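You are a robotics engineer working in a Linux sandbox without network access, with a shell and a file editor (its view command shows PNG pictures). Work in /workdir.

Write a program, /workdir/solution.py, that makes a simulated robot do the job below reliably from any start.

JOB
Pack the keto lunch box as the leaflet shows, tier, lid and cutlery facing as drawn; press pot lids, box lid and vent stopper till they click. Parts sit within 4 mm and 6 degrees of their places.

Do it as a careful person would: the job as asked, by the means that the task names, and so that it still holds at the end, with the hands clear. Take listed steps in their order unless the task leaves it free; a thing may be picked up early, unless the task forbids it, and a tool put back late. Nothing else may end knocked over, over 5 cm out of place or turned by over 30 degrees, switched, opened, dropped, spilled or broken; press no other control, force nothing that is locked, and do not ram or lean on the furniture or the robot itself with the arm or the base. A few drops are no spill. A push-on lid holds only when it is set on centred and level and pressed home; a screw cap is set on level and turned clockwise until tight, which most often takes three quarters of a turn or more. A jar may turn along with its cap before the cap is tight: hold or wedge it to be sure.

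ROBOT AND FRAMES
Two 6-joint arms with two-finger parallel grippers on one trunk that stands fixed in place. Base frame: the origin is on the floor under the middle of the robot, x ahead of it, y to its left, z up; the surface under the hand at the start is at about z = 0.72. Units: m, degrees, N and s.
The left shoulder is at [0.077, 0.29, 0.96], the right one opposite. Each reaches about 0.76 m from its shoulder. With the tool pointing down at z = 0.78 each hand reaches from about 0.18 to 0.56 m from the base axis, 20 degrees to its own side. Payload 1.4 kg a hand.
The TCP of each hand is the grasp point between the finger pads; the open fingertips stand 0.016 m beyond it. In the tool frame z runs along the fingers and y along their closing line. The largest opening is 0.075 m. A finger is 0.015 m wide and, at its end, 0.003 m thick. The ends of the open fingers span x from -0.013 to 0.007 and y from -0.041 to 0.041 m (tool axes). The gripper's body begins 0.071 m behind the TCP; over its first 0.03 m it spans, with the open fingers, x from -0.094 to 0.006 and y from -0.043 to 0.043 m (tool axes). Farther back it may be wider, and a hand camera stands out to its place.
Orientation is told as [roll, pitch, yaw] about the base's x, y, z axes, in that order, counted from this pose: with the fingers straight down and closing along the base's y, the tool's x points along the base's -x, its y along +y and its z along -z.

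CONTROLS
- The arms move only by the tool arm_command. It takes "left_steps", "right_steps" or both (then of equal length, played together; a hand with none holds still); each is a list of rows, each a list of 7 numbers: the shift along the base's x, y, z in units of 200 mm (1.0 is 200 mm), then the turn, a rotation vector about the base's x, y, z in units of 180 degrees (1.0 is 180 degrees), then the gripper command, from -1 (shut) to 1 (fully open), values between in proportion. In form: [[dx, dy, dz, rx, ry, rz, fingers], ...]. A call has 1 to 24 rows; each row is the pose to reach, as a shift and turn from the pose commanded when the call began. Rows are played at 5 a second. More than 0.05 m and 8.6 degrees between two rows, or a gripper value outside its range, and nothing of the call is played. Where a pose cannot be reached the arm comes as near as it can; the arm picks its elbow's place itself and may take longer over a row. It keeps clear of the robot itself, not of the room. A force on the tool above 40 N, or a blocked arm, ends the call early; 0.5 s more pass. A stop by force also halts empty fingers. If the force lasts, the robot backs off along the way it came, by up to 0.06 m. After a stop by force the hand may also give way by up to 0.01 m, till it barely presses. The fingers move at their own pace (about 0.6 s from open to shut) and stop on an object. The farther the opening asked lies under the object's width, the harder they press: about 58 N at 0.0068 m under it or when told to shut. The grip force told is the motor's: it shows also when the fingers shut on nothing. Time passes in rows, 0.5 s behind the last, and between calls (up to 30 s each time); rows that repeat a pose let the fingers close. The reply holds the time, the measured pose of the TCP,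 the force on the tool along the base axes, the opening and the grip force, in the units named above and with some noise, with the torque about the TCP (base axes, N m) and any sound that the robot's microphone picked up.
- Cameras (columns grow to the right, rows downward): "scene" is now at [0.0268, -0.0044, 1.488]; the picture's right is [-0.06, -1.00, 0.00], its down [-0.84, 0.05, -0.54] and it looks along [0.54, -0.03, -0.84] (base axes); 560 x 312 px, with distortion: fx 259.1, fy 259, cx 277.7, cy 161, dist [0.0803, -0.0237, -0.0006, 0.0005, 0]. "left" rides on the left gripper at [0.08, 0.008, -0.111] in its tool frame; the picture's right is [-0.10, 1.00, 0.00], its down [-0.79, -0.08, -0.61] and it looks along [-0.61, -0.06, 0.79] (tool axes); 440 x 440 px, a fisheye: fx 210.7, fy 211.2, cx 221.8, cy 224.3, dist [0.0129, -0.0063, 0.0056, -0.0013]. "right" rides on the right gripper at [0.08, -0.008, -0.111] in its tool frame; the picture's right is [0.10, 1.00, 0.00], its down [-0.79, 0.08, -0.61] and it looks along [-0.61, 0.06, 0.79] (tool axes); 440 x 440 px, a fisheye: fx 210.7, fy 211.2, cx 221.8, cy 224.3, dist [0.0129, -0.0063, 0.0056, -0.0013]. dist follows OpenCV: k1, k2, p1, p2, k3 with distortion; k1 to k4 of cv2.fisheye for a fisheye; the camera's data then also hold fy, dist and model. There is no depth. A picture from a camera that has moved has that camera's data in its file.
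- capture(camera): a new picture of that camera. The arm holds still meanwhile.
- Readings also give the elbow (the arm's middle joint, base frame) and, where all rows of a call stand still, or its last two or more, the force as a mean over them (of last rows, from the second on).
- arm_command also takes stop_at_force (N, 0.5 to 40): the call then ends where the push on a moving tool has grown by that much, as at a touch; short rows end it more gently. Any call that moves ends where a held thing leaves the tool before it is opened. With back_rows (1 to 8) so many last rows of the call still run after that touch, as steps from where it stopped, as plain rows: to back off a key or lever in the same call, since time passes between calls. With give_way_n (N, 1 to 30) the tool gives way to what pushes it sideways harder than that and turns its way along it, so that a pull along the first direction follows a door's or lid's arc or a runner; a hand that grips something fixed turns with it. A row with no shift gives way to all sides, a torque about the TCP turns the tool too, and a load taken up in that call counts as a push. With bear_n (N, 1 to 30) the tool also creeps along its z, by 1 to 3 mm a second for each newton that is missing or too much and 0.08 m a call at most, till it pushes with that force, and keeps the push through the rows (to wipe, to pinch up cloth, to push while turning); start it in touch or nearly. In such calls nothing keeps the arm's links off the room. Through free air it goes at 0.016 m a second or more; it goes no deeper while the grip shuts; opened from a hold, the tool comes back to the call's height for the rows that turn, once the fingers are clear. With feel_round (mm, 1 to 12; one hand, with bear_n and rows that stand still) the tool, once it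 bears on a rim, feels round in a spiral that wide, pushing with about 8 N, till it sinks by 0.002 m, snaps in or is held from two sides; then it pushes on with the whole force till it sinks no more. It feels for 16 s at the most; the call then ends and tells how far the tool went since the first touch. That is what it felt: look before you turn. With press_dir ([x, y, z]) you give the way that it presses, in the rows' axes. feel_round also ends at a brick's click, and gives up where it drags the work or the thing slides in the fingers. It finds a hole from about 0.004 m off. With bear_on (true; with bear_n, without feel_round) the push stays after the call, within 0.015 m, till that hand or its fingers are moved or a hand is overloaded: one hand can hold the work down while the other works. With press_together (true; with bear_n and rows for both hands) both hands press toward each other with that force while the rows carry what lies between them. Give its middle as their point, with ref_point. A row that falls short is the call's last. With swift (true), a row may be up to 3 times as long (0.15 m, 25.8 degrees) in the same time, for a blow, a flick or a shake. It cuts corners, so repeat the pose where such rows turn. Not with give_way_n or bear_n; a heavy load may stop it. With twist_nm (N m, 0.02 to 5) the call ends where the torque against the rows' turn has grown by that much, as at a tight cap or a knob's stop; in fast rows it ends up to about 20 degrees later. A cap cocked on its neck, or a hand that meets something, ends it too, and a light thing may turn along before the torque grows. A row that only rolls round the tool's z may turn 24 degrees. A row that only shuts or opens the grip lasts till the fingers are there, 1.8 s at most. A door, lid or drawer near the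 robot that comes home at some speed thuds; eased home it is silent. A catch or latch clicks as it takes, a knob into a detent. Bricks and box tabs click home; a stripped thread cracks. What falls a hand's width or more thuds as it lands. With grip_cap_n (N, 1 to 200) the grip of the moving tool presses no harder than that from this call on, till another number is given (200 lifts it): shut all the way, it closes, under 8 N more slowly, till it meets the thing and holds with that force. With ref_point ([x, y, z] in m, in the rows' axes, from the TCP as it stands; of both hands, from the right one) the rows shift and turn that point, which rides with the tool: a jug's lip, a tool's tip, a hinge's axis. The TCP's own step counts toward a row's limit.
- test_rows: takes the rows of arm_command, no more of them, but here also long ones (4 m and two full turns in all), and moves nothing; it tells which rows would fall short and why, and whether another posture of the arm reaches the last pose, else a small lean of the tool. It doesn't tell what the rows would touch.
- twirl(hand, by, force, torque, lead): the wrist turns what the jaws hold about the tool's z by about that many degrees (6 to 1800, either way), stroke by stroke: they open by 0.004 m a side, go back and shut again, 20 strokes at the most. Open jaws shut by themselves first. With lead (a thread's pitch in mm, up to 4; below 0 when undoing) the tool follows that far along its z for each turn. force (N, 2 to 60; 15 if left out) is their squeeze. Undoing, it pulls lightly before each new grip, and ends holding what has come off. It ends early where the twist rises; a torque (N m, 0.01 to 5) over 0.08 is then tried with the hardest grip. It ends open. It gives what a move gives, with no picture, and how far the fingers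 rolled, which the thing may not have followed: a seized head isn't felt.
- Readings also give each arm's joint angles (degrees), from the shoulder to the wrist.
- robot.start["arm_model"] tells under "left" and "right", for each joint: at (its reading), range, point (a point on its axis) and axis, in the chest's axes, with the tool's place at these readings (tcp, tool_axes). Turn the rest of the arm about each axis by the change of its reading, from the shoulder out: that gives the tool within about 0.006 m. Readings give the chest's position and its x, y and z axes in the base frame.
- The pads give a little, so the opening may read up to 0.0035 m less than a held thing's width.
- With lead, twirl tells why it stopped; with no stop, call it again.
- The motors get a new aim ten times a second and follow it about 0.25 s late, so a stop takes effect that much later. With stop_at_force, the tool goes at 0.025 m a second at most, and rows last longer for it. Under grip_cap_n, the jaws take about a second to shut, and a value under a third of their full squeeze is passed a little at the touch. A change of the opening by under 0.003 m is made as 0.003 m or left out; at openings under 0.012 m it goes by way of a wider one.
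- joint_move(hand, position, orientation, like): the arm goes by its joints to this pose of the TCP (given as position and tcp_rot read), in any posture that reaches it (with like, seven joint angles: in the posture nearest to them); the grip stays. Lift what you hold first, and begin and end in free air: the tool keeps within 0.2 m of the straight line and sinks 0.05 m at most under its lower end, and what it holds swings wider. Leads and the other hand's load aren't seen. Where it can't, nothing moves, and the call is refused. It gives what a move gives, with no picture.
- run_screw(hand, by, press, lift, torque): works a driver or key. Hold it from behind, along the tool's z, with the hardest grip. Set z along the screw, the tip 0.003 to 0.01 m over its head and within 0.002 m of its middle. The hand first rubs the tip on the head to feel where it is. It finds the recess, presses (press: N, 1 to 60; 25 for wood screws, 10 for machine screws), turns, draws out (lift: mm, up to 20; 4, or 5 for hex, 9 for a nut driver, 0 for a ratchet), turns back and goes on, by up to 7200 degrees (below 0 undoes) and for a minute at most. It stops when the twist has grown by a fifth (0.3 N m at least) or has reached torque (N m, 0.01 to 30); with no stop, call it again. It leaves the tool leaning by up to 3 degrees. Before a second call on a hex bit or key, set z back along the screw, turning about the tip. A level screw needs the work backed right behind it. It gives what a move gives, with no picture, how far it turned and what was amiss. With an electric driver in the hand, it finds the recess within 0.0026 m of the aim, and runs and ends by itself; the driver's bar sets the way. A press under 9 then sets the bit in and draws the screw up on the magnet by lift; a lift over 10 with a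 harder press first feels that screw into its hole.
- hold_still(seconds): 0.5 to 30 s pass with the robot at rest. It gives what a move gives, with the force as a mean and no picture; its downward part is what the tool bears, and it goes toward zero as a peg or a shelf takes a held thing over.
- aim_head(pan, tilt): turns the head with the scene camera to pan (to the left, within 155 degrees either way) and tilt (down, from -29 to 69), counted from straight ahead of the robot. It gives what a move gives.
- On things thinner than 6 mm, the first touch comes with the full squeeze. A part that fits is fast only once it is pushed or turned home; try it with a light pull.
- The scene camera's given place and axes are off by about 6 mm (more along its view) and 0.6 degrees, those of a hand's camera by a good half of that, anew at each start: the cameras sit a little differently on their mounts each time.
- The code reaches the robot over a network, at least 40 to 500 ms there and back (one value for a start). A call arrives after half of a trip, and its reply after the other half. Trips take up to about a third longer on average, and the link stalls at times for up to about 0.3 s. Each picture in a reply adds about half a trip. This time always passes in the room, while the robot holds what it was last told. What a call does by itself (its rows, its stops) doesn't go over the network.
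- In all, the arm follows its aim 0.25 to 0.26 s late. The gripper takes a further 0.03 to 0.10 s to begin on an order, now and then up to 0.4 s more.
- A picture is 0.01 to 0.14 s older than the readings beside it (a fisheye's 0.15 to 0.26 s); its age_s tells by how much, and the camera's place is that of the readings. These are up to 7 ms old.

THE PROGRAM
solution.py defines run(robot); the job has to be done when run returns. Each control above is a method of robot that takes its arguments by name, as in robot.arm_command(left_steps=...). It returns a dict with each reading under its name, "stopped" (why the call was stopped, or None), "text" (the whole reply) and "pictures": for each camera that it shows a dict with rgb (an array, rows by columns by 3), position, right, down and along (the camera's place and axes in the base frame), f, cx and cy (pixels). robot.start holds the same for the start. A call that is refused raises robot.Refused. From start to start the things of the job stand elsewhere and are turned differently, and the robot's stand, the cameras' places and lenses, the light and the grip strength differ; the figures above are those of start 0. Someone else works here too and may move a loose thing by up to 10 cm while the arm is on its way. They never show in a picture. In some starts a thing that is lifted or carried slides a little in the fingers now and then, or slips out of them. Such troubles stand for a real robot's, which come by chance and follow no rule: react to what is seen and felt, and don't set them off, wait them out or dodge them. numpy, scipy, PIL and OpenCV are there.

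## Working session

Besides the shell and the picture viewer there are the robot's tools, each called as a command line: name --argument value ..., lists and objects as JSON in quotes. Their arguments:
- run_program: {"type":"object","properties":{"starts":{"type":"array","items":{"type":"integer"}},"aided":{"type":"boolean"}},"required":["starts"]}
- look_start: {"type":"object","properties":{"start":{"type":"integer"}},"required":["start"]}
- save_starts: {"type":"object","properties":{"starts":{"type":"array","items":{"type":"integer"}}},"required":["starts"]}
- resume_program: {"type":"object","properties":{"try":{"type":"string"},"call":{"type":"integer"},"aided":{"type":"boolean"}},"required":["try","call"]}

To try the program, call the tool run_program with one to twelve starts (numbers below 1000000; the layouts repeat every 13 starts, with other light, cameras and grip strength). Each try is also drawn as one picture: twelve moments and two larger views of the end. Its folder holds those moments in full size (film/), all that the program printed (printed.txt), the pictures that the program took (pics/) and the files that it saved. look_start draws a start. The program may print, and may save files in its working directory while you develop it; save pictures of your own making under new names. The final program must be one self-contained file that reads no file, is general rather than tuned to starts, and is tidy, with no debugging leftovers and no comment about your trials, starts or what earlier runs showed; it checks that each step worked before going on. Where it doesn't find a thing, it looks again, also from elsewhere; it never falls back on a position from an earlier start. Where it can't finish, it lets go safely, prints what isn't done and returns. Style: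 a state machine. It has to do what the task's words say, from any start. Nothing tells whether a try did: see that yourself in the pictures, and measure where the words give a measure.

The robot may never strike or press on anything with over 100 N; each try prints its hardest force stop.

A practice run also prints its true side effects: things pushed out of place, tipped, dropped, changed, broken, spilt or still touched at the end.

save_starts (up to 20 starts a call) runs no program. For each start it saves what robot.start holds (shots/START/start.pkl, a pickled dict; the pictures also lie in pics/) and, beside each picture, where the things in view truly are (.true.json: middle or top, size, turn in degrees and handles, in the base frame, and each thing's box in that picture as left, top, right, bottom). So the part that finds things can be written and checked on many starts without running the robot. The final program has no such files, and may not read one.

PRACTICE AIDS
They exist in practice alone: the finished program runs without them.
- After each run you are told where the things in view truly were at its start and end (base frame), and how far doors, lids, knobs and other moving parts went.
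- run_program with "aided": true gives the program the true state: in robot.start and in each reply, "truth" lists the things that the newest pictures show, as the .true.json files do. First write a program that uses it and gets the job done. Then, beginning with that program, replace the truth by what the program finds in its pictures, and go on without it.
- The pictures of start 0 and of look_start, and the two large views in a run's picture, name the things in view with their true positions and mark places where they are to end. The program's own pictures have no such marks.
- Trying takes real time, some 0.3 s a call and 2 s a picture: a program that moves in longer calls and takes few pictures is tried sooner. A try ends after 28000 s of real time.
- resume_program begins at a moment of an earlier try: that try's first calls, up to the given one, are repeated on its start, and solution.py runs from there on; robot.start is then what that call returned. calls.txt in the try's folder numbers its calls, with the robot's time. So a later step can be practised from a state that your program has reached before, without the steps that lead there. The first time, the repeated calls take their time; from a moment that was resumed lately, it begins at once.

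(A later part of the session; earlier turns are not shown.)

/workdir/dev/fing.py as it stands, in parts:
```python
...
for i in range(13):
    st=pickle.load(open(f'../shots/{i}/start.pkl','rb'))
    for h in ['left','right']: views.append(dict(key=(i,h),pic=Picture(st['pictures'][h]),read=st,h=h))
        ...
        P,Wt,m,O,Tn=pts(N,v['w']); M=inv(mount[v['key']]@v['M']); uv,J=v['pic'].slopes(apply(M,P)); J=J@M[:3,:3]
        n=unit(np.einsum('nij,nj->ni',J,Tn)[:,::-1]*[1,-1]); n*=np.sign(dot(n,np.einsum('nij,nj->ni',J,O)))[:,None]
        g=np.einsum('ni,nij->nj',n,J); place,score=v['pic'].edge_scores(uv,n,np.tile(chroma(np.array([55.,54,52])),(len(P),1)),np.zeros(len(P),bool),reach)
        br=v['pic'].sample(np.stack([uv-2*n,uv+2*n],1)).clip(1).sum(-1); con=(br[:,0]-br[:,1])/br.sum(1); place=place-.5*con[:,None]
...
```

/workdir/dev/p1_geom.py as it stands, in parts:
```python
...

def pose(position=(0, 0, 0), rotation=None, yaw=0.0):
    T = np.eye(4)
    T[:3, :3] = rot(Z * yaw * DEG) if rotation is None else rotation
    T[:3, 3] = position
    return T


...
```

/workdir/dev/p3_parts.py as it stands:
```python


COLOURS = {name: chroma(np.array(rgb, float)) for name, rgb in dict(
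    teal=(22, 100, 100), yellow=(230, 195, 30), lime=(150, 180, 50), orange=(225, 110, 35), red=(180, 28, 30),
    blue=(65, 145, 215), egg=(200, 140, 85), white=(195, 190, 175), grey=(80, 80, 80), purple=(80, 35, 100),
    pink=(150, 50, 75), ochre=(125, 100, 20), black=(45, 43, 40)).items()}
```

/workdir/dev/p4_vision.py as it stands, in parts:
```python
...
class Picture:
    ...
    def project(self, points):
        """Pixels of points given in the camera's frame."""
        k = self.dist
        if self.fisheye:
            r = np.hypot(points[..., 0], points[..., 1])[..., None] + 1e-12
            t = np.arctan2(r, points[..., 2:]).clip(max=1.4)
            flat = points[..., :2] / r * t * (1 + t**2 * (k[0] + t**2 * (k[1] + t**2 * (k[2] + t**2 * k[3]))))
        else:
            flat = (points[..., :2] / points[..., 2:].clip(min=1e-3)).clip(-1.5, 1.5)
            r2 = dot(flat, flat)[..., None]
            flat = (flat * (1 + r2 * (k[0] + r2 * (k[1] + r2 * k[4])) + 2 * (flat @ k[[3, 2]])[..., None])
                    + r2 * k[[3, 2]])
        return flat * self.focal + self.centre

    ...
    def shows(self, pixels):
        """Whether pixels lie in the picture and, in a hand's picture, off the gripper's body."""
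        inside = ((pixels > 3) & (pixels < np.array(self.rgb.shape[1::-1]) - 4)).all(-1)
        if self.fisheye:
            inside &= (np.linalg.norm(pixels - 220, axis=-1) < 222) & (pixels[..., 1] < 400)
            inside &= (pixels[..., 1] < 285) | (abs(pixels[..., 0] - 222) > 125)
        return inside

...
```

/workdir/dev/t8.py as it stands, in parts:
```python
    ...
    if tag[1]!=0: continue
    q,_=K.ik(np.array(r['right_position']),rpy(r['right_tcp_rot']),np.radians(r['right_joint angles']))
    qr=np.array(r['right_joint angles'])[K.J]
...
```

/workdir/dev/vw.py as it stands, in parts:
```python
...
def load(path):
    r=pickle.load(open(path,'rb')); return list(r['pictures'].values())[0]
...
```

View /workdir/v/a.png

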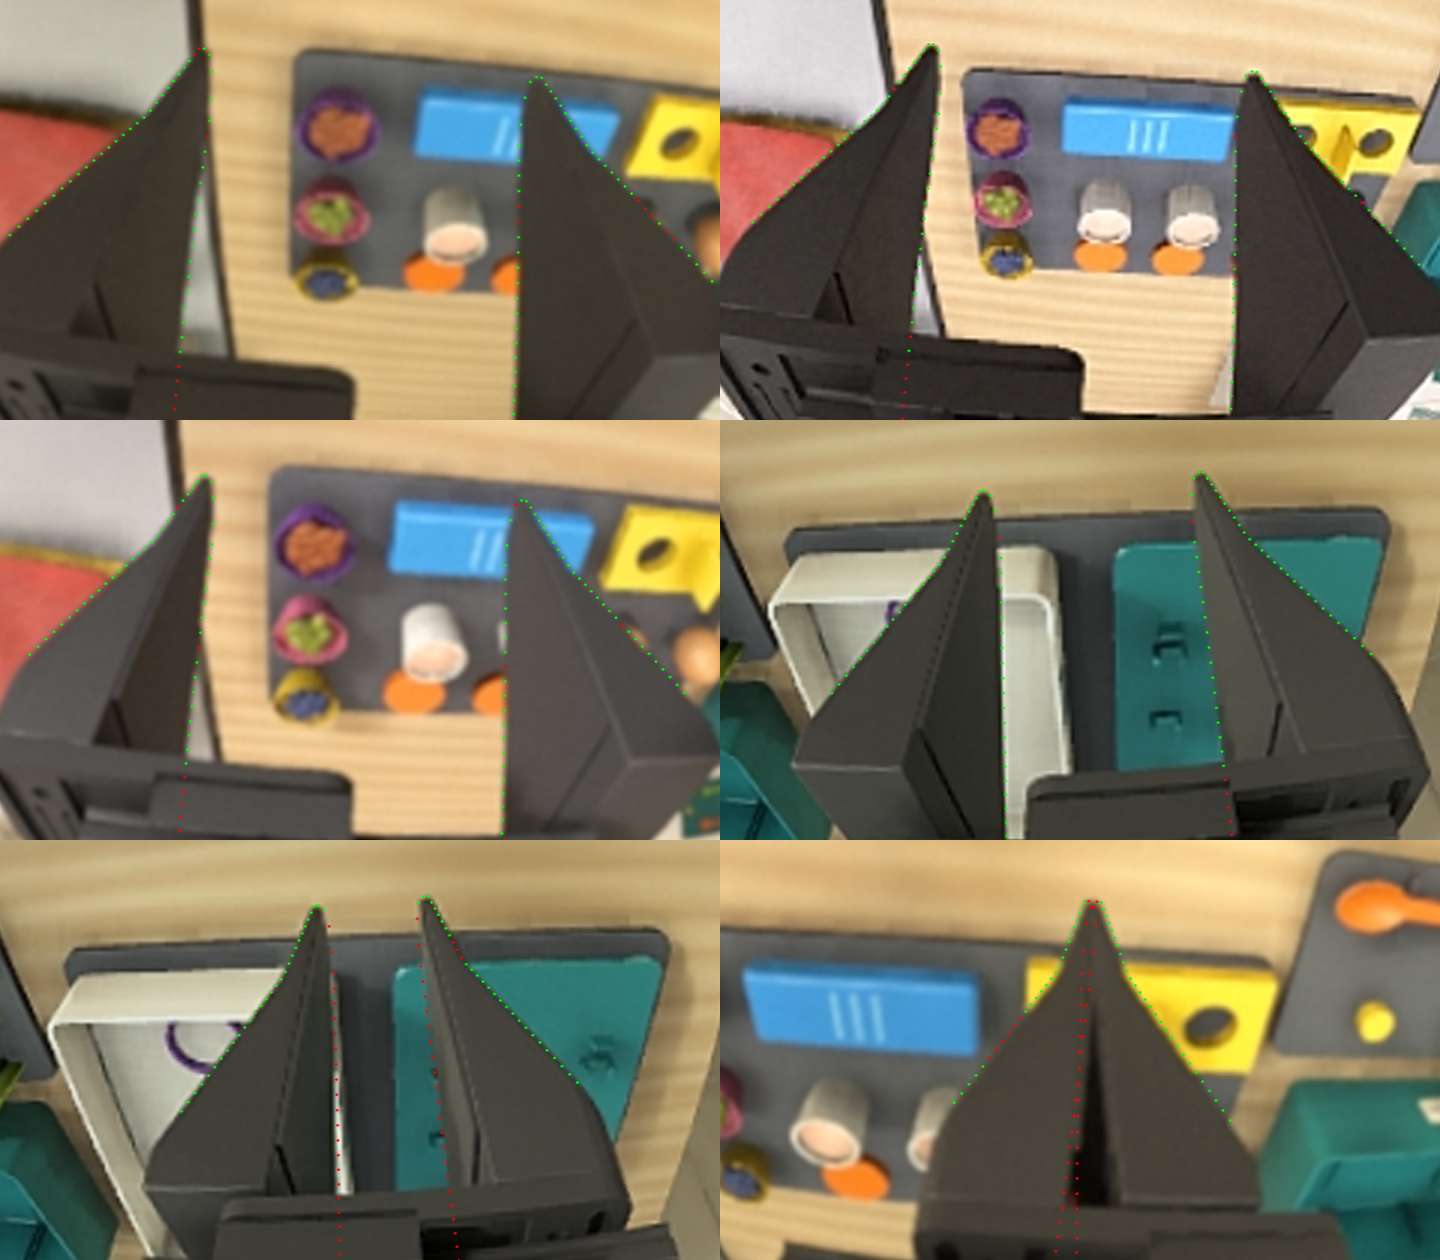

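```bash
cd /workdir/dev; mkdir -p old; cp p1_geom.py p2_shape.py p3_parts.py p4_vision.py dims.py lib.py fit0.py ba.py old/; mv t[0-9]*.py ex[1-5].py fing.py old/; mkdir -p ../src; cd ../src
cat > 10_geom.py <<'E'
"""Packs the keto lunch box.

Every part is a model whose edges are fitted to the pictures. One Kalman filter holds the parts' poses and the
errors of the arms and cameras. A state machine takes the parts in the leaflet's order, and checks each step.
"""
from types import SimpleNamespace

import cv2
import numpy as np
from scipy.linalg import block_diag
from scipy.spatial import ConvexHull
from scipy.spatial.transform import Rotation

MM = 0.001
DEG = np.pi / 180
X, Y, Z = np.eye(3)
TABLE = 0.72


# ---------------------------------------------------------------- poses

def rot(vector):
    """Rotation matrix of a rotation vector."""
    return cv2.Rodrigues(np.asarray(vector, float))[0]


def rotvec(matrix):
    return Rotation.from_matrix(matrix[:3, :3]).as_rotvec()


def pose(position=(0, 0, 0), rotation=None, yaw=0.0):
    T = np.eye(4)
    T[:3, :3] = rot(Z * yaw * DEG) if rotation is None else rotation
    T[:3, 3] = position
    return T


def inv(T):
    return pose(-T[:3, :3].T @ T[:3, 3], T[:3, :3].T)


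def apply(T, points):
    return np.asarray(points, float) @ T[:3, :3].T + T[:3, 3]


def twist(d):
    """The pose of a small shift d[:3] and turn d[3:]."""
    return pose(d[:3], rot(d[3:]))


def untwist(T):
    return np.r_[T[:3, 3], rotvec(T)]


def adjoint(T):
    R = T[:3, :3]
    return np.block([[R, np.cross(T[:3, 3], R.T).T], [0 * R, R]])


def shifted(T, shift):
    return pose(T[:3, 3] + shift, T[:3, :3])


def yaw_of(T):
    return np.arctan2(T[1, 0], T[0, 0]) / DEG


def tilt_of(T):
    return np.arccos(np.clip(T[2, 2], -1, 1)) / DEG


def wrap(angle, period=360):
    return (angle + period / 2) % period - period / 2


def norm(v):
    return np.linalg.norm(v, axis=-1)


def unit(v):
    return v / (norm(v)[..., None] + 1e-12)


def dot(a, b):
    return (a * b).sum(-1)


def tool(yaw, lean=0.0, roll=0.0):
    """Tool axes with the fingers down, their tips leaning by `lean` toward the heading `yaw`."""
    turn = Rotation.from_euler("xyz", [roll, -lean, yaw], degrees=True).as_matrix()
    return turn @ np.diag([-1.0, 1.0, -1.0])


def spread(flat, height=0.0, tilt=0.0, yaw=0.0):
    """Standard deviations of a pose, from millimetres and degrees."""
    return np.array([flat * MM, flat * MM, height * MM, tilt * DEG, tilt * DEG, yaw * DEG])
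E
cat > 20_shape.py <<'E'
# ---------------------------------------------------------------- shapes

def chroma(rgb):
    """Two coordinates of hue and saturation and a weak one of brightness."""
    total = rgb.sum(-1) + 20.0
    return np.stack([(rgb[..., 0] - rgb[..., 1]) / total, (rgb[..., 1] - rgb[..., 2]) / total,
                     0.1 * np.log(total)], -1)


COLOURS = {name: chroma(np.array(rgb, float)) for name, rgb in dict(
    teal=(28, 108, 108), yellow=(230, 195, 35), lime=(150, 180, 50), orange=(225, 110, 35), red=(180, 28, 30),
    blue=(65, 145, 215), egg=(200, 140, 85), white=(195, 190, 178), grey=(90, 90, 92), purple=(80, 35, 100),
    pink=(150, 50, 75), ochre=(125, 100, 20), black=(55, 54, 52), wood=(185, 155, 112)).items()}


class Shape:
    """A thing's edges, for fitting it to pictures, and its convex solids. It is built in millimetres."""

    def __init__(self, colour, step=5, period=180):
        self.colour = self.paint = COLOURS[colour]
        self.step, self.period = step, period  # the period is the turn after which it looks the same; 0 if round
        self.edges = np.zeros((0, 18))  # point, tangent, the two faces' normals, colour, radius, inner, crease
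        self.rounds = np.zeros((0, 4))  # radius, height and normal of a turned surface
        self.solids = []
        self.corners = np.zeros((0, 3))

    def painted(self, colour):
        self.paint = COLOURS[colour]
        return self

    def add(self, points, tangent, first, second, radius=0.0, inner=False, crease=False):
        columns = points * MM, tangent, first, second, self.paint, [radius * MM, inner, crease]
        self.edges = np.vstack([self.edges, np.hstack([np.broadcast_to(v, points.shape) for v in columns])])
        return self

    def steps(self, length):
        count = max(1, int(round(length / self.step)))
        return (np.arange(count) + 0.5) / count

    def line(self, a, b, first, second, **kind):
        a, b = np.array(a, float), np.array(b, float)
        return self.add(a + self.steps(norm(b - a))[:, None] * (b - a), unit(b - a), first, second, **kind)

    def solid(self, points):
        points = np.asarray(points, float) * MM
        planes = np.unique(ConvexHull(points).equations.round(6), axis=0)
        middle = (points.min(0) + points.max(0)) / 2
        self.solids.append((planes, middle, norm(points - middle).max()))
        self.corners = np.vstack([self.corners, points])
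        self.low, self.high = self.corners.min(0), self.corners.max(0)
        self.middle, self.reach = (self.low + self.high) / 2, norm(self.high - self.low) / 2
        return self

    def outline(self, sx, sy, corner):
        """Points and outward normals round a rectangle with rounded corners."""
        points, normals = [], []
        for k in range(4):
            out, along = rot(Z * k * np.pi / 2).T[:2]
            a, b = ((sx, sy) if k % 2 == 0 else (sy, sx)) / np.array(2.0) - corner
            for t in self.steps(2 * b) if b > 0.5 else ():
                points.append(out * (a + corner) + along * b * (2 * t - 1))
                normals.append(out)
            for t in self.steps(corner * np.pi / 2) * np.pi / 2 if corner > 1 else ():
                normals.append(out * np.cos(t) + along * np.sin(t))
                points.append(out * a + along * b + corner * normals[-1])
        return np.array(points), np.array(normals)

    def loop(self, sx, sy, corner, z, at=(0, 0), up=1, out=1, radius=0.0, slope=0.0, **kind):
        """The edge between a level face (looking up or down) and a wall (looking out or in)."""
        points, normals = self.outline(sx, sy, corner)
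        wall = unit(out * normals + slope * Z)
        points = points + [*at, z] - radius * (wall + up * Z)
        return self.add(points, np.cross(Z, normals), up * Z, wall, radius, **kind)

    def ring(self, r, z, **kind):
        return self.loop(2 * r, 2 * r, r, z, **kind)

    def posts(self, sx, sy, corner, z0, z1, at=(0, 0), **kind):
        for i in (-1, 1):
            for j in (-1, 1):
                foot = at[0] + i * (sx / 2 - corner), at[1] + j * (sy / 2 - corner)
                self.line([*foot, z0], [*foot, z1], i * X, j * Y, radius=corner, **kind)
        return self

    def slab(self, sx, sy, z0, z1, at=(0, 0), cut=0.0):
        plan = [(i * (sx / 2 - a), j * (sy / 2 - b)) for i in (-1, 1) for j in (-1, 1) for a, b in ((0, cut), (cut, 0))]
        return self.solid([(at[0] + x, at[1] + y, z) for x, y in plan for z in (z0, z1)])

    def block(self, sx, sy, z0, z1, at=(0, 0), corner=0.0, bevel=0.0, foot=True, inner=False, crease=False):
        self.loop(sx, sy, corner, z1, at, radius=bevel, inner=inner, crease=crease)
        if foot:
            self.loop(sx, sy, corner, z0, at, up=-1, radius=bevel, inner=inner)
        self.posts(sx, sy, corner, z0 + bevel, z1 - bevel, at, inner=inner)
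        return self.slab(sx, sy, z0, z1, at, cut=0.6 * corner)

    def tub(self, sx, sy, corner, wall, z0, floor, z1):
        self.loop(sx, sy, corner, z1).loop(sx, sy, corner, z0, up=-1).posts(sx, sy, corner, z0, z1)
        for side in (-1, 1):
            self.slab(wall, sy - corner, z0, z1, (side * (sx - wall) / 2, 0))
            self.slab(sx - corner, wall, z0, z1, (0, side * (sy - wall) / 2))
        return self.slab(sx, sy, z0, floor, cut=0.6 * corner)

    def turned(self, profile):
        """A surface of revolution through the (radius, height) pairs, from the foot up."""
        profile = np.array(profile, float)
        for a, b in zip(profile, profile[1:]):
            normal = unit(np.array([b[1] - a[1], a[0] - b[0]]))
            rows = [np.r_[(a + t * (b - a)) * MM, normal] for t in self.steps(norm(b - a))]
            self.rounds = np.vstack([self.rounds, rows])
        rough = profile[::max(1, len(profile) // 6)].tolist() + profile[-1:].tolist()
        angles = np.arange(12) * np.pi / 6
        return self.solid([(r * np.cos(t), r * np.sin(t), z) for r, z in rough for t in angles])

    def cone(self, r0, r1, z0, z1, bevel=0.0):
        slope = (r0 - r1) / (z1 - z0)
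        self.ring(r1, z1, slope=slope, radius=bevel).ring(r0, z0, up=-1, slope=slope, radius=bevel)
        return self.turned([(r0, z0 + bevel), (r1, z1 - bevel)])

    def contour(self, eye):
        """Points and tangents of all edges, the way out of the thing at each, its colour, whether that
        lies on both sides, and whether the edge shows from `eye`."""
        E = self.edges
        point, tangent, first, second, radius = E[:, :3], E[:, 3:6], E[:, 6:9], E[:, 9:12], E[:, 15:16]
        view = eye - point
        view -= dot(view, tangent)[:, None] * tangent
        faces = np.c_[dot(view, first), dot(view, second)] > radius
        rim = faces[:, 0] != faces[:, 1]
        across = np.cross(tangent, unit(view))
        across *= np.sign(dot(across, first + second))[:, None]
        out = np.where(rim[:, None], unit(across + view * radius / dot(view, view)[:, None]), unit(first + second))
        shows = rim | (faces.all(1) & (E[:, 17] > 0))
        found = [(point + radius * out, tangent, across, E[:, 12:15], (E[:, 16] > 0) | ~rim, shows)]
        r, z, nr, nz = self.rounds.T
        cosine = (nr * r + nz * (z - eye[2])) / (nr * np.hypot(*eye[:2]) + 1e-12)
        for side in (-1, 1) if len(r) else ():
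            angle = np.arctan2(eye[1], eye[0]) + side * np.arccos(np.clip(cosine, -1, 1))
            c, s = np.cos(angle), np.sin(angle)
            point, normal = np.c_[r * c, r * s, z], np.c_[nr * c, nr * s, nz]
            found.append((point, unit(np.cross(normal, eye - point)), normal, np.tile(self.colour, (len(r), 1)),
                          r < 0, abs(cosine) < 1))
        return [np.concatenate(column) for column in zip(*found)]

    def hides(self, eye, points, margin=0.0):
        """Which of the points lie behind this shape, grown by `margin`."""
        hidden = np.zeros(len(points), bool)
        rays = points - eye
        lengths = dot(rays, rays)
        for planes, middle, reach in self.solids:
            nearest = np.clip(rays @ (middle - eye) / lengths, 0, 1)[:, None] * rays + eye - middle
            near = np.flatnonzero((dot(nearest, nearest) < (reach + max(0, 2 * margin)) ** 2) & ~hidden)
            if len(near):
                rate = rays[near] @ planes[:, :3].T
                when = (margin - planes[:, 3] - planes[:, :3] @ eye) / np.where(abs(rate) < 1e-12, 1e-12, rate)
                enter = np.where(rate <= -1e-12, when, 0).max(1)
                hidden[near] = enter < np.where(rate > -1e-12, when, 1).min(1).clip(max=1)
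        return hidden

    def gap(self, points):
        """How far the nearest of the points stays off this shape, or a little less."""
        return min((points @ planes[:, :3].T + planes[:, 3]).max(1).min() for planes, _, _ in self.solids)
E
cat > 40_picture.py <<'E'
# ---------------------------------------------------------------- pictures

class Picture:
    def __init__(self, data):
        self.fisheye = data["model"] == "fisheye"
        self.focal = np.array([data["f"], data["fy"]], float)
        self.centre = np.array([data["cx"], data["cy"]], float)
        self.dist = np.array(data["dist"], float)
        u, _, v = np.linalg.svd(np.array([data["right"], data["down"], data["along"]]).T)
        self.camera = pose(data["position"], u @ v)
        self.rgb = np.asarray(data["rgb"], np.float32)

    def project(self, points):
        """Pixels of points given in the camera's frame."""
        k = self.dist
        if self.fisheye:
            r = np.hypot(points[..., 0], points[..., 1])[..., None] + 1e-12
            t = np.arctan2(r, points[..., 2:]).clip(max=1.4)
            flat = points[..., :2] / r * t * (1 + t**2 * (k[0] + t**2 * (k[1] + t**2 * (k[2] + t**2 * k[3]))))
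        else:
            flat = (points[..., :2] / points[..., 2:].clip(min=1e-3)).clip(-1.6, 1.6)
            r2 = dot(flat, flat)[..., None]
            flat = (flat * (1 + r2 * (k[0] + r2 * (k[1] + r2 * k[4])) + 2 * (flat @ k[[3, 2]])[..., None])
                    + r2 * k[[3, 2]])
        return flat * self.focal + self.centre

    def slopes(self, points):
        pixels = self.project(points)
        return pixels, np.stack([self.project(points + 1e-5 * axis) - pixels for axis in (X, Y, Z)], -1) * 1e5

    def shows(self, pixels):
        """Whether pixels lie in the picture and, in a hand's picture, off the gripper's body."""
        inside = ((pixels > 3) & (pixels < np.array(self.rgb.shape[1::-1]) - 4)).all(-1)
        if self.fisheye:
            inside &= (norm(pixels - 220) < 222) & (pixels[..., 1] < 400)
            inside &= (pixels[..., 1] < 280) | (abs(pixels[..., 0] - 222) > 130)
        return inside

    def sample(self, pixels):
        pixels = pixels.astype(np.float32)
        return cv2.remap(self.rgb, pixels[..., 0], pixels[..., 1], cv2.INTER_CUBIC,
                         borderMode=cv2.BORDER_REPLICATE).clip(0)

    def likeness(self, colour):
        return 1 / (1 + (norm(chroma(cv2.GaussianBlur(self.rgb, (3, 3), 0.6)) - colour) / 0.11) ** 4)

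    def edges_near(self, pixels, normals, colours, inner, reach):
        """The five offsets along each normal that look most like the edge of a thing of that colour, with scores."""
        offsets = np.arange(-reach - 3, reach + 3.1, 0.5)
        lines = pixels[:, None] + offsets[:, None] * normals[:, None]
        aside = (normals[:, ::-1] * [1, -1])[:, None]
        rgb = (self.sample(lines - 1.2 * aside) + self.sample(lines) + self.sample(lines + 1.2 * aside)) / 3
        step = norm(rgb[:, 7:-5] + rgb[:, 8:-4] - rgb[:, 5:-7] - rgb[:, 4:-8]) / 3
        bright = rgb.sum(-1) + 3
        contrast = step / (0.02 * bright[:, 6:-6] + 4)
        unlike = norm(chroma(rgb) - colours[:, None])
        within, beyond = unlike[:, 2:-10], unlike[:, 10:-2]
        own = 1 / (1 + (within / 0.13) ** 4)
        gate = np.where(inner[:, None], 0.5 * own / (1 + (beyond / 0.13) ** 4),
                        own * (0.1 + np.clip((beyond - within) / 0.06, -0.1, 0.9)))
        a, b, c = step[:, :-2], step[:, 1:-1], step[:, 2:]
        score = ((b >= a) & (b > c)) * (gate * contrast**2 / (0.25 + contrast**2))[:, 1:-1]
        bleed = 0.5 * (bright[:, 3:-11] - bright[:, 11:-3]) / (bright[:, 3:-11] + bright[:, 11:-3])
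        place = offsets[7:-7] + 0.25 * ((c - a) / (2 * b - a - c + 1e-6)).clip(-1, 1) - bleed
        best = np.argsort(-score, axis=1)[:, :5]
        return np.take_along_axis(place, best, 1), np.take_along_axis(score, best, 1)

    def outlines(self, shapes, placings, wanted):
        """The unhidden edge points of the wanted shapes, which stand at the given poses in the camera's frame,
        and how each moves in the picture as its shape moves."""
        rows = []
        for i in wanted:
            T = placings[i]
            point, tangent, out, colour, inner, shows = shapes[i].contour(inv(T)[:3, 3])
            seen = apply(T, point)
            keep = np.flatnonzero(shows & self.shows(self.project(seen)) & (seen[:, 2] > 0.02))
            pixels, slopes = self.slopes(seen[keep])
            slopes = slopes @ T[:3, :3]
            normal = unit(np.einsum("nij,nj->ni", slopes, tangent[keep])[:, ::-1] * [1, -1])
            gain = np.einsum("ni,nij->nj", normal, slopes)
            side = np.where(dot(gain, out[keep]) < 0, -1, 1)[:, None]
            probe = seen[keep] - 2 * MM * unit(seen[keep]) + 0.7 * MM * out[keep] @ T[:3, :3].T
            rows.append((np.full(len(keep), i), keep, probe, pixels, normal * side, colour[keep], inner[keep],
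                         side * np.c_[gain, np.cross(point[keep], gain)]))
        columns = [np.concatenate(column) for column in zip(*rows)]
        free = np.ones(len(columns[0]), bool)
        for i, (shape, T) in enumerate(zip(shapes, placings)):
            margin = np.where(i in wanted, -0.3 * MM, 2 * MM)
            free[free] = ~shape.hides(inv(T)[:3, 3], apply(inv(T), columns[2][free]), margin)
        names = "owner", "number", "point", "pixel", "normal", "colour", "inner", "gain"
        return SimpleNamespace(**{name: column[free] for name, column in zip(names, columns)})

    def search(self, eye, shape, floor, area):
        """Scores and poses, best first, at which an upright shape's outline parts its colour from other colours."""
        like = np.pad(self.likeness(shape.colour), 150).astype(np.float32)
        step = np.clip(shape.reach / 12, 2.5 * MM, 8 * MM)
        spots = np.mgrid[area[0]:area[1]:step, area[2]:area[3]:step].reshape(2, -1).T
        spots = np.c_[spots, np.full(len(spots), floor)]
        seen = apply(inv(eye), spots + shape.middle[2] * Z)
        pixels = self.project(seen)
        keep = self.shows(pixels) & (seen[:, 2] > 0.05)
        spots, pixels = spots[keep], pixels[keep] + 150
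        keep = cv2.dilate(like, np.ones((15, 15)))[tuple(pixels[:, ::-1].astype(int).T)] > 0.5
        spots, pixels = spots[keep], pixels[keep]
        tiles = np.floor(spots[:, :2] / 0.07) @ [1000, 1]
        turns = max(1, int(shape.period * DEG * shape.reach / (1.5 * step)))
        best, yaws = np.zeros(len(spots)), np.zeros(len(spots))
        for tile in np.unique(tiles):
            members = np.flatnonzero(tiles == tile)
            for yaw in np.arange(turns) * shape.period / turns:
                T = inv(eye) @ pose(spots[members].mean(0), yaw=yaw)
                rim = self.outlines([shape], [T], [0])
                keep = ~rim.inner & (rim.colour == shape.colour).all(1)
                keep &= ~shape.hides(inv(T)[:3, 3], apply(inv(T), 3 * rim.point), -0.3 * MM)
                keep = np.flatnonzero(keep)[::max(1, keep.sum() // 50)]
                if len(keep) < 8:
                    continue
                inset = max(1.3, 0.7 * step * self.focal[0] / norm(T[:3, 3])) * rim.normal[keep]
                at = pixels[members, None] + rim.pixel[keep] - self.project(apply(T, shape.middle[2] * Z))
                inside, outside = (cv2.remap(like, (at + k * inset).astype(np.float32), None, cv2.INTER_LINEAR)
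                                   for k in (-1, 1))
                score = (inside * (1 - 0.8 * outside)).mean(1)
                yaws[members[score > best[members]]] = yaw
                best[members] = np.maximum(best[members], score)
        found = []
        while len(found) < 6 and len(best) and best.max() > 0.3:
            i = best.argmax()
            found.append((best[i], pose(spots[i], yaw=yaws[i])))
            best[norm(spots - spots[i]) < 0.03] = 0
        return found
E
cat > 50_belief.py <<'E'
# ---------------------------------------------------------------- belief

class Frame:
    """An uncertain pose that rides on another frame, or on the room."""

    def __init__(self, belief, parent, local, sigmas):
        self.belief, self.parent, self.local = belief, parent, local
        self.index = slice(len(belief.cov), len(belief.cov) + len(sigmas))
        belief.cov = block_diag(belief.cov, np.diag(np.square(sigmas)))
        belief.frames.append(self)

    @property
    def pose(self):
        return self.parent.pose @ self.local if self.parent else self.local

    @property
    def position(self):
        return self.pose[:3, 3]

    def jacobian(self):
        J = self.parent.jacobian() if self.parent else np.zeros((6, len(self.belief.cov)))
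        J[:, self.index] = adjoint(self.pose)
        return J

    def jacobian_from(self, other):
        return adjoint(inv(self.pose)) @ (self.jacobian() - (other.jacobian() if other else 0))

    def doubt(self, other=None):
        """Standard deviations of this pose as seen from another frame."""
        J = self.jacobian_from(other)
        return np.sqrt(dot(J @ self.belief.cov, J).clip(0))

    def correct(self, step):
        self.local = self.local @ twist(step)

    def loosen(self, sigmas):
        self.belief.cov[self.index, self.index] += np.diag(np.square(sigmas))

    def forget(self, keep=0.0):
        self.belief.cov[self.index] *= keep
        self.belief.cov[:, self.index] *= keep

    def put(self, parent, local, sigmas):
        self.parent, self.local = parent, local
        self.forget()
        self.loosen(sigmas)

    def hang(self, parent):
        """Lets the frame ride on another from now on."""
        change = np.eye(len(self.belief.cov))
        change[self.index] = self.jacobian_from(parent)
        self.belief.cov = change @ self.belief.cov @ change.T
        self.parent, self.local = parent, inv(parent.pose) @ self.pose if parent else self.pose


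class Thing(Frame):
    def __init__(self, belief, name, shape):
        super().__init__(belief, None, np.eye(4), np.zeros(6))
        self.name, self.shape = name, shape
        self.known = False
        self.shown, self.match = 0, 0.0  # its edge points in the last picture, and the share of them that fitted

    @property
    def seen(self):
        return self.shown >= 10 and self.match > 0.4

    @property
    def missed(self):
        return self.shown >= 10 and self.match <= 0.4


class Belief:
    """One Gaussian over the errors of all frames."""

    def __init__(self):
        self.frames, self.cov = [], np.zeros((0, 0))

    def update(self, slopes, weight, pull):
        """Takes in a measurement of `slopes @ errors`, given in information form."""
        shared = self.cov @ slopes.T
        gain = shared @ np.linalg.inv(np.eye(len(pull)) + weight @ slopes @ shared)
        step = gain @ pull
        for frame in self.frames:
            frame.correct(step[frame.index])
        self.cov = self.cov - gain @ weight @ shared.T
        self.cov = (self.cov + self.cov.T) / 2

    def fit(self, picture, camera, things, blockers):
        """Fits the things to the picture's edges, from coarse to fine. Gives their best poses in the camera's
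        frame, as changes of the believed ones, and what the edges tell about these changes."""
        shapes = [thing.shape for thing in things + blockers]
        believed = [inv(camera.pose) @ thing.pose for thing in things + blockers]
        slopes = np.vstack([thing.jacobian_from(camera) for thing in things])
        blur = [spread(1.5, 2.5, 1, 1) * (0.05 + norm(T[:3, 3])) for T in believed[:len(things)]]
        prior = slopes @ self.cov @ slopes.T + np.diag(np.square(np.concatenate(blur)))
        change = np.zeros((len(things), 6))
        for widths in ((1.4, 1.0, 0.7, 0.5), (0.4, 0.28, 0.2), (0.1, 0.05, 0.0)):
            placings = [T @ twist(d) for T, d in zip(believed, change)] + believed[len(things):]
            rim = picture.outlines(shapes, placings, range(len(things)))
            if len(rim.owner) < 10:
                return None
            gain = np.zeros((len(rim.owner), len(things), 6))
            gain[np.arange(len(gain)), rim.owner] = rim.gain
            gain = gain.reshape(len(gain), -1)
            doubt = np.sqrt(dot(gain @ prior, gain))
            reach = int(np.clip(2.5 * widths[0] * np.percentile(doubt, 98) + 3, 4, 30))
            places, scores = picture.edges_near(rim.pixel, rim.normal, rim.colour, rim.inner, reach)
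            places = places + (gain @ change.ravel())[:, None]
            for width in np.repeat(widths, 2):
                sigma = np.hypot(width * doubt, 0.9)
                near = scores * np.exp(-0.5 * ((places - (gain @ change.ravel())[:, None]) / sigma[:, None]) ** 2)
                share = near.sum(1) / (near.sum(1) + 0.08)
                weighted = gain.T * (0.6 * share / sigma**2)
                weight, pull = weighted @ gain, weighted @ (dot(near, places) / (near.sum(1) + 1e-9))
                change = np.linalg.solve(np.eye(len(pull)) + prior @ weight, prior @ pull).reshape(-1, 6)
        for i, thing in enumerate(things):
            own = share[(rim.owner == i) & ~rim.inner]
            thing.shown, thing.match = len(own), own.sum() / max(1, len(own))
        rim.share, self.rim = share, rim
        return SimpleNamespace(believed=believed, change=change, weight=weight, pull=pull, blur=blur)

    def observe(self, picture, camera, things, blockers=()):
        """Corrects all frames by the things that fit the picture."""
        for thing in things:
            thing.shown, thing.match = 0, 0.0
        fit = things and self.fit(picture, camera, things, list(blockers))
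        if not fit:
            return
        trusted = np.repeat([thing.seen for thing in things], 6)
        weight = fit.weight * np.outer(trusted, trusted)
        soften = np.linalg.inv(np.eye(len(weight)) + weight * np.square(np.concatenate(fit.blur)))
        weight, pull = soften @ weight, soften @ (fit.pull * trusted)
        self.update(np.vstack([thing.jacobian_from(camera) for thing in things]), weight, pull)
E
cat > 30_parts.py <<'E'
# ---------------------------------------------------------------- the parts

def finger_shape(side):
    shape = Shape("black", 3)
    inner = np.array([(4.9, -1, 13.3), (-7.4, -1.1, 8.4), (-37.6, 0.9, -22.6), (-50, 2, -35)]) * [1, side, 1]
    outer = np.array([(7.3, 1.6, 14), (6.8, 6.7, -12.6), (7.1, 14.6, -32.6), (7.2, 21.3, -48.6)]) * [1, side, 1]
    for i in range(3):
        shape.line(inner[i], inner[i + 1], -side * Y, unit(Z - X))
        shape.line(outer[i], outer[i + 1], X, unit(side * Y + 0.4 * Z))
    shape.line(inner[0], outer[0], X, Z)
    knuckle = [(-27, 0, -12.6), (-27, side * 4, -12.6), (7, 0, -12.6), outer[1]]
    shape.solid([inner[0], inner[1], outer[0]] + knuckle)
    return shape.solid(knuckle + [outer[3]] + [(x, side * y, -70) for x in (7, -80) for y in (2, 23)])


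def build_shapes(g):
    s = {}
    s["box"] = Shape("teal").tub(g.bx, g.by, g.bc, g.bw, 0, g.bf, g.bz)
    s["box"].loop(g.bx - 2 * g.bw, g.by - 2 * g.bw, g.bc - g.bw, g.bz, out=-1, inner=True)
    s["tier"] = Shape("white").tub(g.tx, g.ty, g.tc, g.tw, g.tz0, g.tf, g.tz)
    s["lid"] = Shape("teal").block(g.lx, g.ly, g.lz0, g.lz, corner=g.lc)
    s["cradle"] = Shape("yellow", 4).block(g.cx, g.cy, 0, g.cz).block(g.cfx, g.cfy, g.cz, g.cfz, foot=False)
    for side in (-1, 1):
        s["cradle"].ring(g.chr, g.cz, at=(0, side * g.chy), out=-1)
    s["ice pack"] = Shape("blue", 4).block(g.ix, g.iy, 0, g.iz, corner=g.ic, bevel=g.ib)
    s["pot"] = Shape("white", 3, 0).cone(g.pr0, g.pr1, 0, g.pz)
    s["pot lid"] = Shape("orange", 3, 0).cone(g.kr, g.kr, 0, g.kz)
    s["cheese"] = Shape("red", 3, 0).cone(g.chr0, g.chr0, 0, g.chz, g.chb)
    t = np.linspace(0.25, np.pi, 30)
    s["egg"] = Shape("egg", 3, 0).turned(np.c_[g.er * np.sin(t), g.ee - np.cos(t) * np.where(t < np.pi / 2, g.ee, g.ez - g.ee)])
    for name, colour in ("almond cup", "purple"), ("olive cup", "pink"), ("blueberry cup", "ochre"):
        s[name] = Shape(colour, 3, 0).cone(g.ur0, g.ur1, 0, g.uz)
    s["stopper"] = Shape("yellow", 2, 0).cone(g.sr, g.sr, g.sz0, g.sz)
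    s["divider"] = Shape("lime", 4).block(g.dx, g.dy, 0, g.dz).block(g.dtx, g.dy, g.dz, g.dtz, foot=False)
    s["fork"] = Shape("lime", 3, 360).block(90, 11, 0, 4, at=(-20, 0)).block(40, 24, 2, 6, at=(45, 0))
    s["spoon"] = Shape("orange", 3, 360).block(90, 11, 0, 4, at=(-20, 0)).block(40, 29, 2, 7, at=(45, 0), corner=14)
    for name, size in ("right tray", (g.rx, g.ry)), ("middle tray", (g.mx, g.my)), ("left tray", (g.qx, g.qy)):
        s[name] = Shape("grey", 10).block(*size, 0, 8, corner=g.rc)
    return s


DIMS = dict(bx=245, by=155, bz=70, bc=10, bw=3, bf=3, tx=246, ty=156, tz=48, tz0=4.3, tc=11, tw=3, tf=7,
            lx=245.6, ly=155.3, lz=8.8, lz0=4.3, lc=11, cx=66, cy=136, cz=11.5, chy=36, chr=16.4, cfx=40, cfy=5, cfz=47,
            ix=50, iy=135, iz=18, ic=6, ib=4, pr0=19.5, pr1=22, pz=40, kr=24.2, kz=10, chr0=21.7, chz=19, chb=2.8,
            er=21.4, ez=55.5, ee=25.6, ur0=17.6, ur1=25.3, uz=27.5, sr=10.3, sz=16.6, sz0=6.3,
            dx=148, dy=3, dz=52, dtx=36, dtz=59, rx=238, ry=384.5, mx=139, my=294, qx=268, qy=361, rc=8)
SHAPES = build_shapes(SimpleNamespace(**DIMS))
E
cat > ../dev/lib.py <<'E'
import pickle,os,sys,glob,time,json
for _f in sorted(glob.glob('/workdir/src/[0-8]*.py')): exec(compile(open(_f).read(),_f,'exec'))
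np.set_printoptions(precision=2,suppress=True,linewidth=200)
def draw(pic,rim,s=2):
    im=cv2.resize(pic.rgb[...,::-1].clip(0,255).astype(np.uint8),None,fx=s,fy=s,interpolation=cv2.INTER_CUBIC)
    for p,w in zip(rim.pixel,getattr(rim,'share',np.ones(len(rim.pixel)))): cv2.circle(im,tuple(int(v) for v in ((p+.5)*s-.5)*16),12,(0,255,0) if w>.5 else (0,0,255),-1,cv2.LINE_AA,4)
    return im
def montage(ims,n,name='a'):
    ims=list(ims)+[ims[0]*0]*(-len(ims)%n); cv2.imwrite(f'/workdir/v/{name}.png',np.vstack([np.hstack(ims[i:i+n]) for i in range(0,len(ims),n)]))
E
cd ../dev; cat > t1.py <<'E'
from lib import *
for run in [0,5]:
    st,sh=pickle.load(open(f'../runs/008_start{run}/shots.pkl','rb'))
    pic=Picture(sh[0]['pic'])
    for n,s in SHAPES.items():
        t=time.time(); f=pic.search(pic.camera,s,.72 if n=='box' or 'tray' in n else .728,(.23,.76,-.64,.6))
        print(run,n,'%.1fs'%(time.time()-t),' | '.join(f'{a:.2f} {T[0,3]:.3f} {T[1,3]:.3f} {yaw_of(T):.0f}' for a,T in f[:3]))
E
python3 t1.py
```

```text
0 box 5.2s 0.41 0.630 -0.048 88 | 0.39 0.598 -0.048 92 | 0.37 0.558 -0.008 0
0 tier 11.9s 0.53 0.558 0.216 175 | 0.48 0.526 0.224 175 | 0.47 0.486 0.224 175
0 lid 1.6s 0.64 0.654 -0.048 90 | 0.54 0.566 0.408 175 | 0.45 0.622 -0.048 90
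0 cradle 0.4s 0.59 0.474 -0.271 0 | 0.34 0.474 -0.238 0 | 0.34 0.474 -0.304 0
0 ice pack 0.3s 0.60 0.478 -0.441 0 | 0.57 0.514 -0.465 108 | 0.47 0.514 -0.422 108
0 pot 0.3s 0.50 0.572 -0.196 0 | 0.50 0.652 -0.196 0 | 0.49 0.757 -0.165 0
0 pot lid 0.0s 0.85 0.636 -0.389 0 | 0.85 0.636 -0.467 0 | 0.31 0.406 -0.164 0
0 cheese 0.0s 
0 egg 0.2s 0.74 0.560 -0.239 0 | 0.74 0.564 -0.316 0 | 0.45 0.675 0.108 0
0 almond cup 0.0s 
0 olive cup 0.0s 0.30 0.632 -0.234 0
0 blueberry cup 0.1s 0.49 0.473 -0.222 0 | 0.47 0.473 -0.269 0 | 0.41 0.454 -0.311 0
0 stopper 0.1s 0.57 0.490 -0.330 0 | 0.56 0.448 -0.328 0 | 0.54 0.490 -0.218 0
0 divider 0.4s 0.49 0.449 0.004 94 | 0.49 0.496 0.011 86 | 0.36 0.449 0.037 94
0 fork 0.7s 0.49 0.511 0.016 94 | 0.49 0.462 -0.000 86 | 0.46 0.395 0.038 -94
0 spoon 0.9s 0.45 0.391 -0.123 94 | 0.42 0.636 -0.429 94 | 0.41 0.391 -0.157 -94
0 right tray 9.9s 0.46 0.614 0.208 85 | 0.44 0.638 -0.368 177 | 0.44 0.654 0.200 85
0 middle tray 6.6s 0.52 0.486 -0.048 0 | 0.45 0.566 0.256 86 | 0.43 0.486 0.064 0
0 left tray 9.2s 0.49 0.654 -0.360 177 | 0.41 0.702 -0.320 87 | 0.40 0.550 -0.016 0
5 box 3.0s 0.40 0.598 -0.040 92 | 0.39 0.550 -0.080 0 | 0.39 0.630 -0.048 88
5 tier 12.1s 0.46 0.638 -0.256 0 | 0.43 0.294 -0.480 90 | 0.43 0.590 -0.296 85
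5 lid 3.1s 0.68 0.654 -0.048 90 | 0.52 0.566 0.400 5 | 0.50 0.622 -0.048 90
5 cradle 0.4s 
5 ice pack 0.5s 0.69 0.472 -0.434 0 | 0.56 0.508 -0.459 115 | 0.48 0.508 -0.428 115
5 pot 0.5s 0.56 0.649 -0.196 0 | 0.55 0.575 -0.196 0 | 0.54 0.483 -0.088 0
5 pot lid 0.0s 
5 cheese 0.0s 
5 egg 0.3s 0.70 0.560 -0.235 0 | 0.69 0.618 -0.451 0 | 0.66 0.618 -0.377 0
5 almond cup 0.0s 
5 olive cup 0.1s 0.46 0.632 -0.234 0 | 0.42 0.632 -0.311 0
5 blueberry cup 0.1s 0.48 0.470 -0.263 0
5 stopper 0.1s 0.56 0.493 -0.278 0 | 0.46 0.463 -0.275 0 | 0.36 0.488 -0.247 0
5 divider 0.5s 0.47 0.489 0.011 86 | 0.46 0.456 0.011 86 | 0.34 0.456 -0.022 94
5 fork 1.3s 0.55 0.462 0.011 86 | 0.51 0.511 -0.000 -94 | 0.44 0.462 -0.022 86
5 spoon 0.0s 
5 right tray 10.2s 0.46 0.638 -0.368 177 | 0.44 0.638 -0.400 177 | 0.43 0.630 0.200 88
5 middle tray 6.2s 0.49 0.590 0.256 94 | 0.46 0.486 -0.048 0 | 0.44 0.630 0.264 94
5 left tray 8.8s 0.49 0.654 -0.360 177 | 0.44 0.702 -0.312 90 | 0.41 0.702 -0.408 87
```

```bash
cd /workdir/dev; cat >> lib.py <<'E'
NAMES={'upper tier':'tier','dip pot':'pot','hard boiled egg':'egg','waxed cheese round':'cheese','lunch fork':'fork','lunch spoon':'spoon','egg cradle':'cradle'}
def truth_list(things):
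    return [(NAMES.get(t['name'],t['name']),pose([*t['centre'][:2],t['foot_top_z'][0]],yaw=t['yaw'])) for t in things]
def true_world(i):
    O=[]
    for f in sorted(glob.glob(f'/workdir/shots/{i%13}/pics/*.true.json')):
        for n,T in truth_list(json.load(open(f))['things']):
            if not any(n==m and norm(T[:3,3]-U[:3,3])<.01 for m,U in O): O.append((n,T))
    d=dict(O); R=d['cradle']@pose([-.474,.28,0]); Tt=d['tier']
    return O+[('box',pose([.6053,-.0498,.72],yaw=-90)),('lid',Tt@pose([0,.1886,0])),('pot lid',R@pose([.6365,-.394,0])),('pot lid',R@pose([.6365,-.47,0])),('stopper',pose([.4645,-.1403,.728])),
      ('right tray',R@pose([.5543,-.4,-.008])),('middle tray',pose([.435,-.0506,.72])),('left tray',Tt@pose([0,.094,-.008]))]
E
cat > t2.py <<'E'
from lib import *
ims=[]
for i in [0,2,3,5,8,11]:
    st=pickle.load(open(f'../shots/{i}/start.pkl','rb')); pic=Picture(st['pictures']['scene'])
    uv=pic.project(apply(inv(pic.camera),[[.52,-.25,.73]]))[0].astype(int); k=pic.focal[0]/259
    ims.append(cv2.resize(cv2.getRectSubPix(pic.rgb,(int(230*k),int(100*k)),(float(uv[0]),float(uv[1])))[...,::-1].astype(np.uint8),(920,400),interpolation=cv2.INTER_CUBIC))
montage(ims,2)
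S={}
for i in range(13):
    st=pickle.load(open(f'../shots/{i}/start.pkl','rb')); O=true_world(i)
    for cam in ['scene','left','right']:
        pic=Picture(st['pictures'][cam]); B=Belief(); C=Frame(B,None,pic.camera,[.006]*3+[.012 if cam=='scene' else .03]*3); th=[]
        for n,T in O: t=Thing(B,n,SHAPES[n]); t.local=T; th.append(t)
        bl=[]
        if cam!='scene':
            Tc=pose(st[cam+'_position'],Rotation.from_euler('xyz',st[cam+'_tcp_rot'],degrees=True).as_matrix()@np.diag([-1.,1,-1]))
            for sd in (-1,1): t=Thing(B,'f',finger_shape(sd)); t.put(C,inv(pic.camera)@Tc@pose([0,sd*.0375,0]),np.zeros(6)); bl.append(t)
        B.observe(pic,C,th,bl); r=B.rim; col=pic.sample((r.pixel-(1.6 if cam=='scene' else 2.2)*r.normal)[None])[0]
        for k,t in enumerate(th):
            m=(r.owner==k)&~r.inner
            if m.sum()>10 and not(cam=='scene' and t.name in('tier','lid','left tray')): S.setdefault((t.name,cam=='scene'),[]).append(np.median(col[m],0))
for k in sorted(S):
    c=np.array(S[k]); a=(2*c[:,0]-c[:,1]-c[:,2])/2; b=(c[:,1]-c[:,2])*.866; h=np.degrees(np.arctan2(b,a)); h=wrap(h-np.median(h))+np.median(h); s=np.hypot(a,b)/(c.max(1)+8)
    print(k,len(c),'rgb',np.median(c,0).astype(int),'hue',np.percentile(h,[5,50,95]).round(),'sat',np.percentile(s,[5,50,95]),'val',np.percentile(c.max(1),[5,50,95]).round())
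E
python3 t2.py
```

```text
('almond cup', False) 26 rgb [85 49 77] hue [-79. -46. -24.] sat [0.28 0.34 0.39] val [ 51.  85. 108.]
('almond cup', True) 13 rgb [73 45 62] hue [-53. -31. -15.] sat [0.3  0.34 0.38] val [ 56.  74. 120.]
('blueberry cup', False) 26 rgb [109  96  49] hue [33. 44. 49.] sat [0.27 0.43 0.64] val [ 67. 110. 149.]
('blueberry cup', True) 13 rgb [116  98  45] hue [38. 43. 46.] sat [0.32 0.47 0.52] val [ 92. 116. 159.]
('box', False) 26 rgb [46 99 93] hue [162. 177. 184.] sat [0.29 0.48 0.57] val [ 78. 100. 133.]
('box', True) 13 rgb [31 79 80] hue [169. 179. 184.] sat [0.37 0.51 0.61] val [ 68.  81. 108.]
('cheese', False) 20 rgb [184  54  52] hue [-1.  1.  3.] sat [0.62 0.69 0.76] val [144. 185. 230.]
('cheese', True) 26 rgb [177  53  49] hue [-0.  1.  3.] sat [0.62 0.67 0.73] val [144. 177. 219.]
('cradle', False) 26 rgb [238 209  73] hue [50. 52. 57.] sat [0.47 0.63 0.7 ] val [187. 239. 255.]
('cradle', True) 13 rgb [234 214  83] hue [49. 53. 59.] sat [0.46 0.58 0.66] val [213. 234. 255.]
('divider', False) 52 rgb [131 161  55] hue [65. 74. 80.] sat [0.48 0.56 0.63] val [110. 161. 216.]
('divider', True) 26 rgb [116 138  57] hue [60. 74. 83.] sat [0.34 0.5  0.56] val [ 93. 138. 197.]
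('egg', False) 31 rgb [187 135  80] hue [27. 29. 32.] sat [0.41 0.46 0.51] val [117. 187. 232.]
('egg', True) 26 rgb [173 129  87] hue [27. 29. 32.] sat [0.36 0.43 0.46] val [154. 173. 231.]
('fork', False) 26 rgb [172 197  85] hue [64. 72. 76.] sat [0.46 0.51 0.55] val [147. 197. 233.]
('fork', True) 13 rgb [161 189  89] hue [66. 72. 78.] sat [0.39 0.45 0.49] val [141. 189. 217.]
('ice pack', False) 26 rgb [ 90 170 232] hue [-162. -156. -151.] sat [0.46 0.51 0.57] val [182. 232. 254.]
('ice pack', True) 13 rgb [ 88 153 209] hue [-158. -153. -151.] sat [0.45 0.49 0.52] val [182. 209. 245.]
('left tray', False) 24 rgb [73 76 73] hue [ 11. 174. 199.] sat [0.02 0.09 0.25] val [ 59.  77. 114.]
('lid', False) 25 rgb [ 61 137 137] hue [134. 179. 184.] sat [0.12 0.5  0.56] val [ 98. 138. 179.]
('middle tray', False) 26 rgb [105 105 103] hue [-146.   33.  187.] sat [0.01 0.05 0.13] val [ 76. 107. 140.]
('middle tray', True) 13 rgb [89 86 84] hue [ 26.  45. 175.] sat [0.03 0.11 0.18] val [ 72.  90. 133.]
('olive cup', False) 26 rgb [133  76  75] hue [-9.  6. 20.] sat [0.32 0.41 0.46] val [ 69. 133. 175.]
('olive cup', True) 13 rgb [120  69  65] hue [-4.  8. 13.] sat [0.35 0.43 0.47] val [ 94. 120. 166.]
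('pot', False) 48 rgb [179 161 148] hue [22. 30. 47.] sat [0.05 0.14 0.22] val [136. 180. 238.]
('pot', True) 26 rgb [171 158 143] hue [24. 30. 39.] sat [0.06 0.18 0.21] val [149. 171. 223.]
('pot lid', False) 44 rgb [243 150  67] hue [24. 27. 34.] sat [0.52 0.61 0.68] val [179. 243. 254.]
('pot lid', True) 26 rgb [227 135  58] hue [24. 26. 32.] sat [0.54 0.62 0.65] val [193. 228. 252.]
('right tray', False) 26 rgb [108 102  90] hue [-67.  38.  61.] sat [0.03 0.14 0.27] val [ 73. 109. 136.]
('right tray', True) 13 rgb [94 85 77] hue [23. 33. 46.] sat [0.07 0.2  0.32] val [ 77.  95. 123.]
('spoon', False) 26 rgb [245 166  79] hue [25. 30. 36.] sat [0.42 0.57 0.67] val [207. 246. 255.]
('spoon', True) 13 rgb [234 148  81] hue [24. 27. 35.] sat [0.38 0.54 0.62] val [215. 234. 255.]
('stopper', False) 26 rgb [252 232 106] hue [52. 56. 60.] sat [0.33 0.54 0.66] val [200. 253. 255.]
('stopper', True) 13 rgb [247 227  99] hue [49. 55. 61.] sat [0.37 0.54 0.6 ] val [223. 247. 258.]
('tier', False) 26 rgb [206 198 182] hue [29. 42. 62.] sat [0.05 0.1  0.16] val [159. 207. 251.]
```

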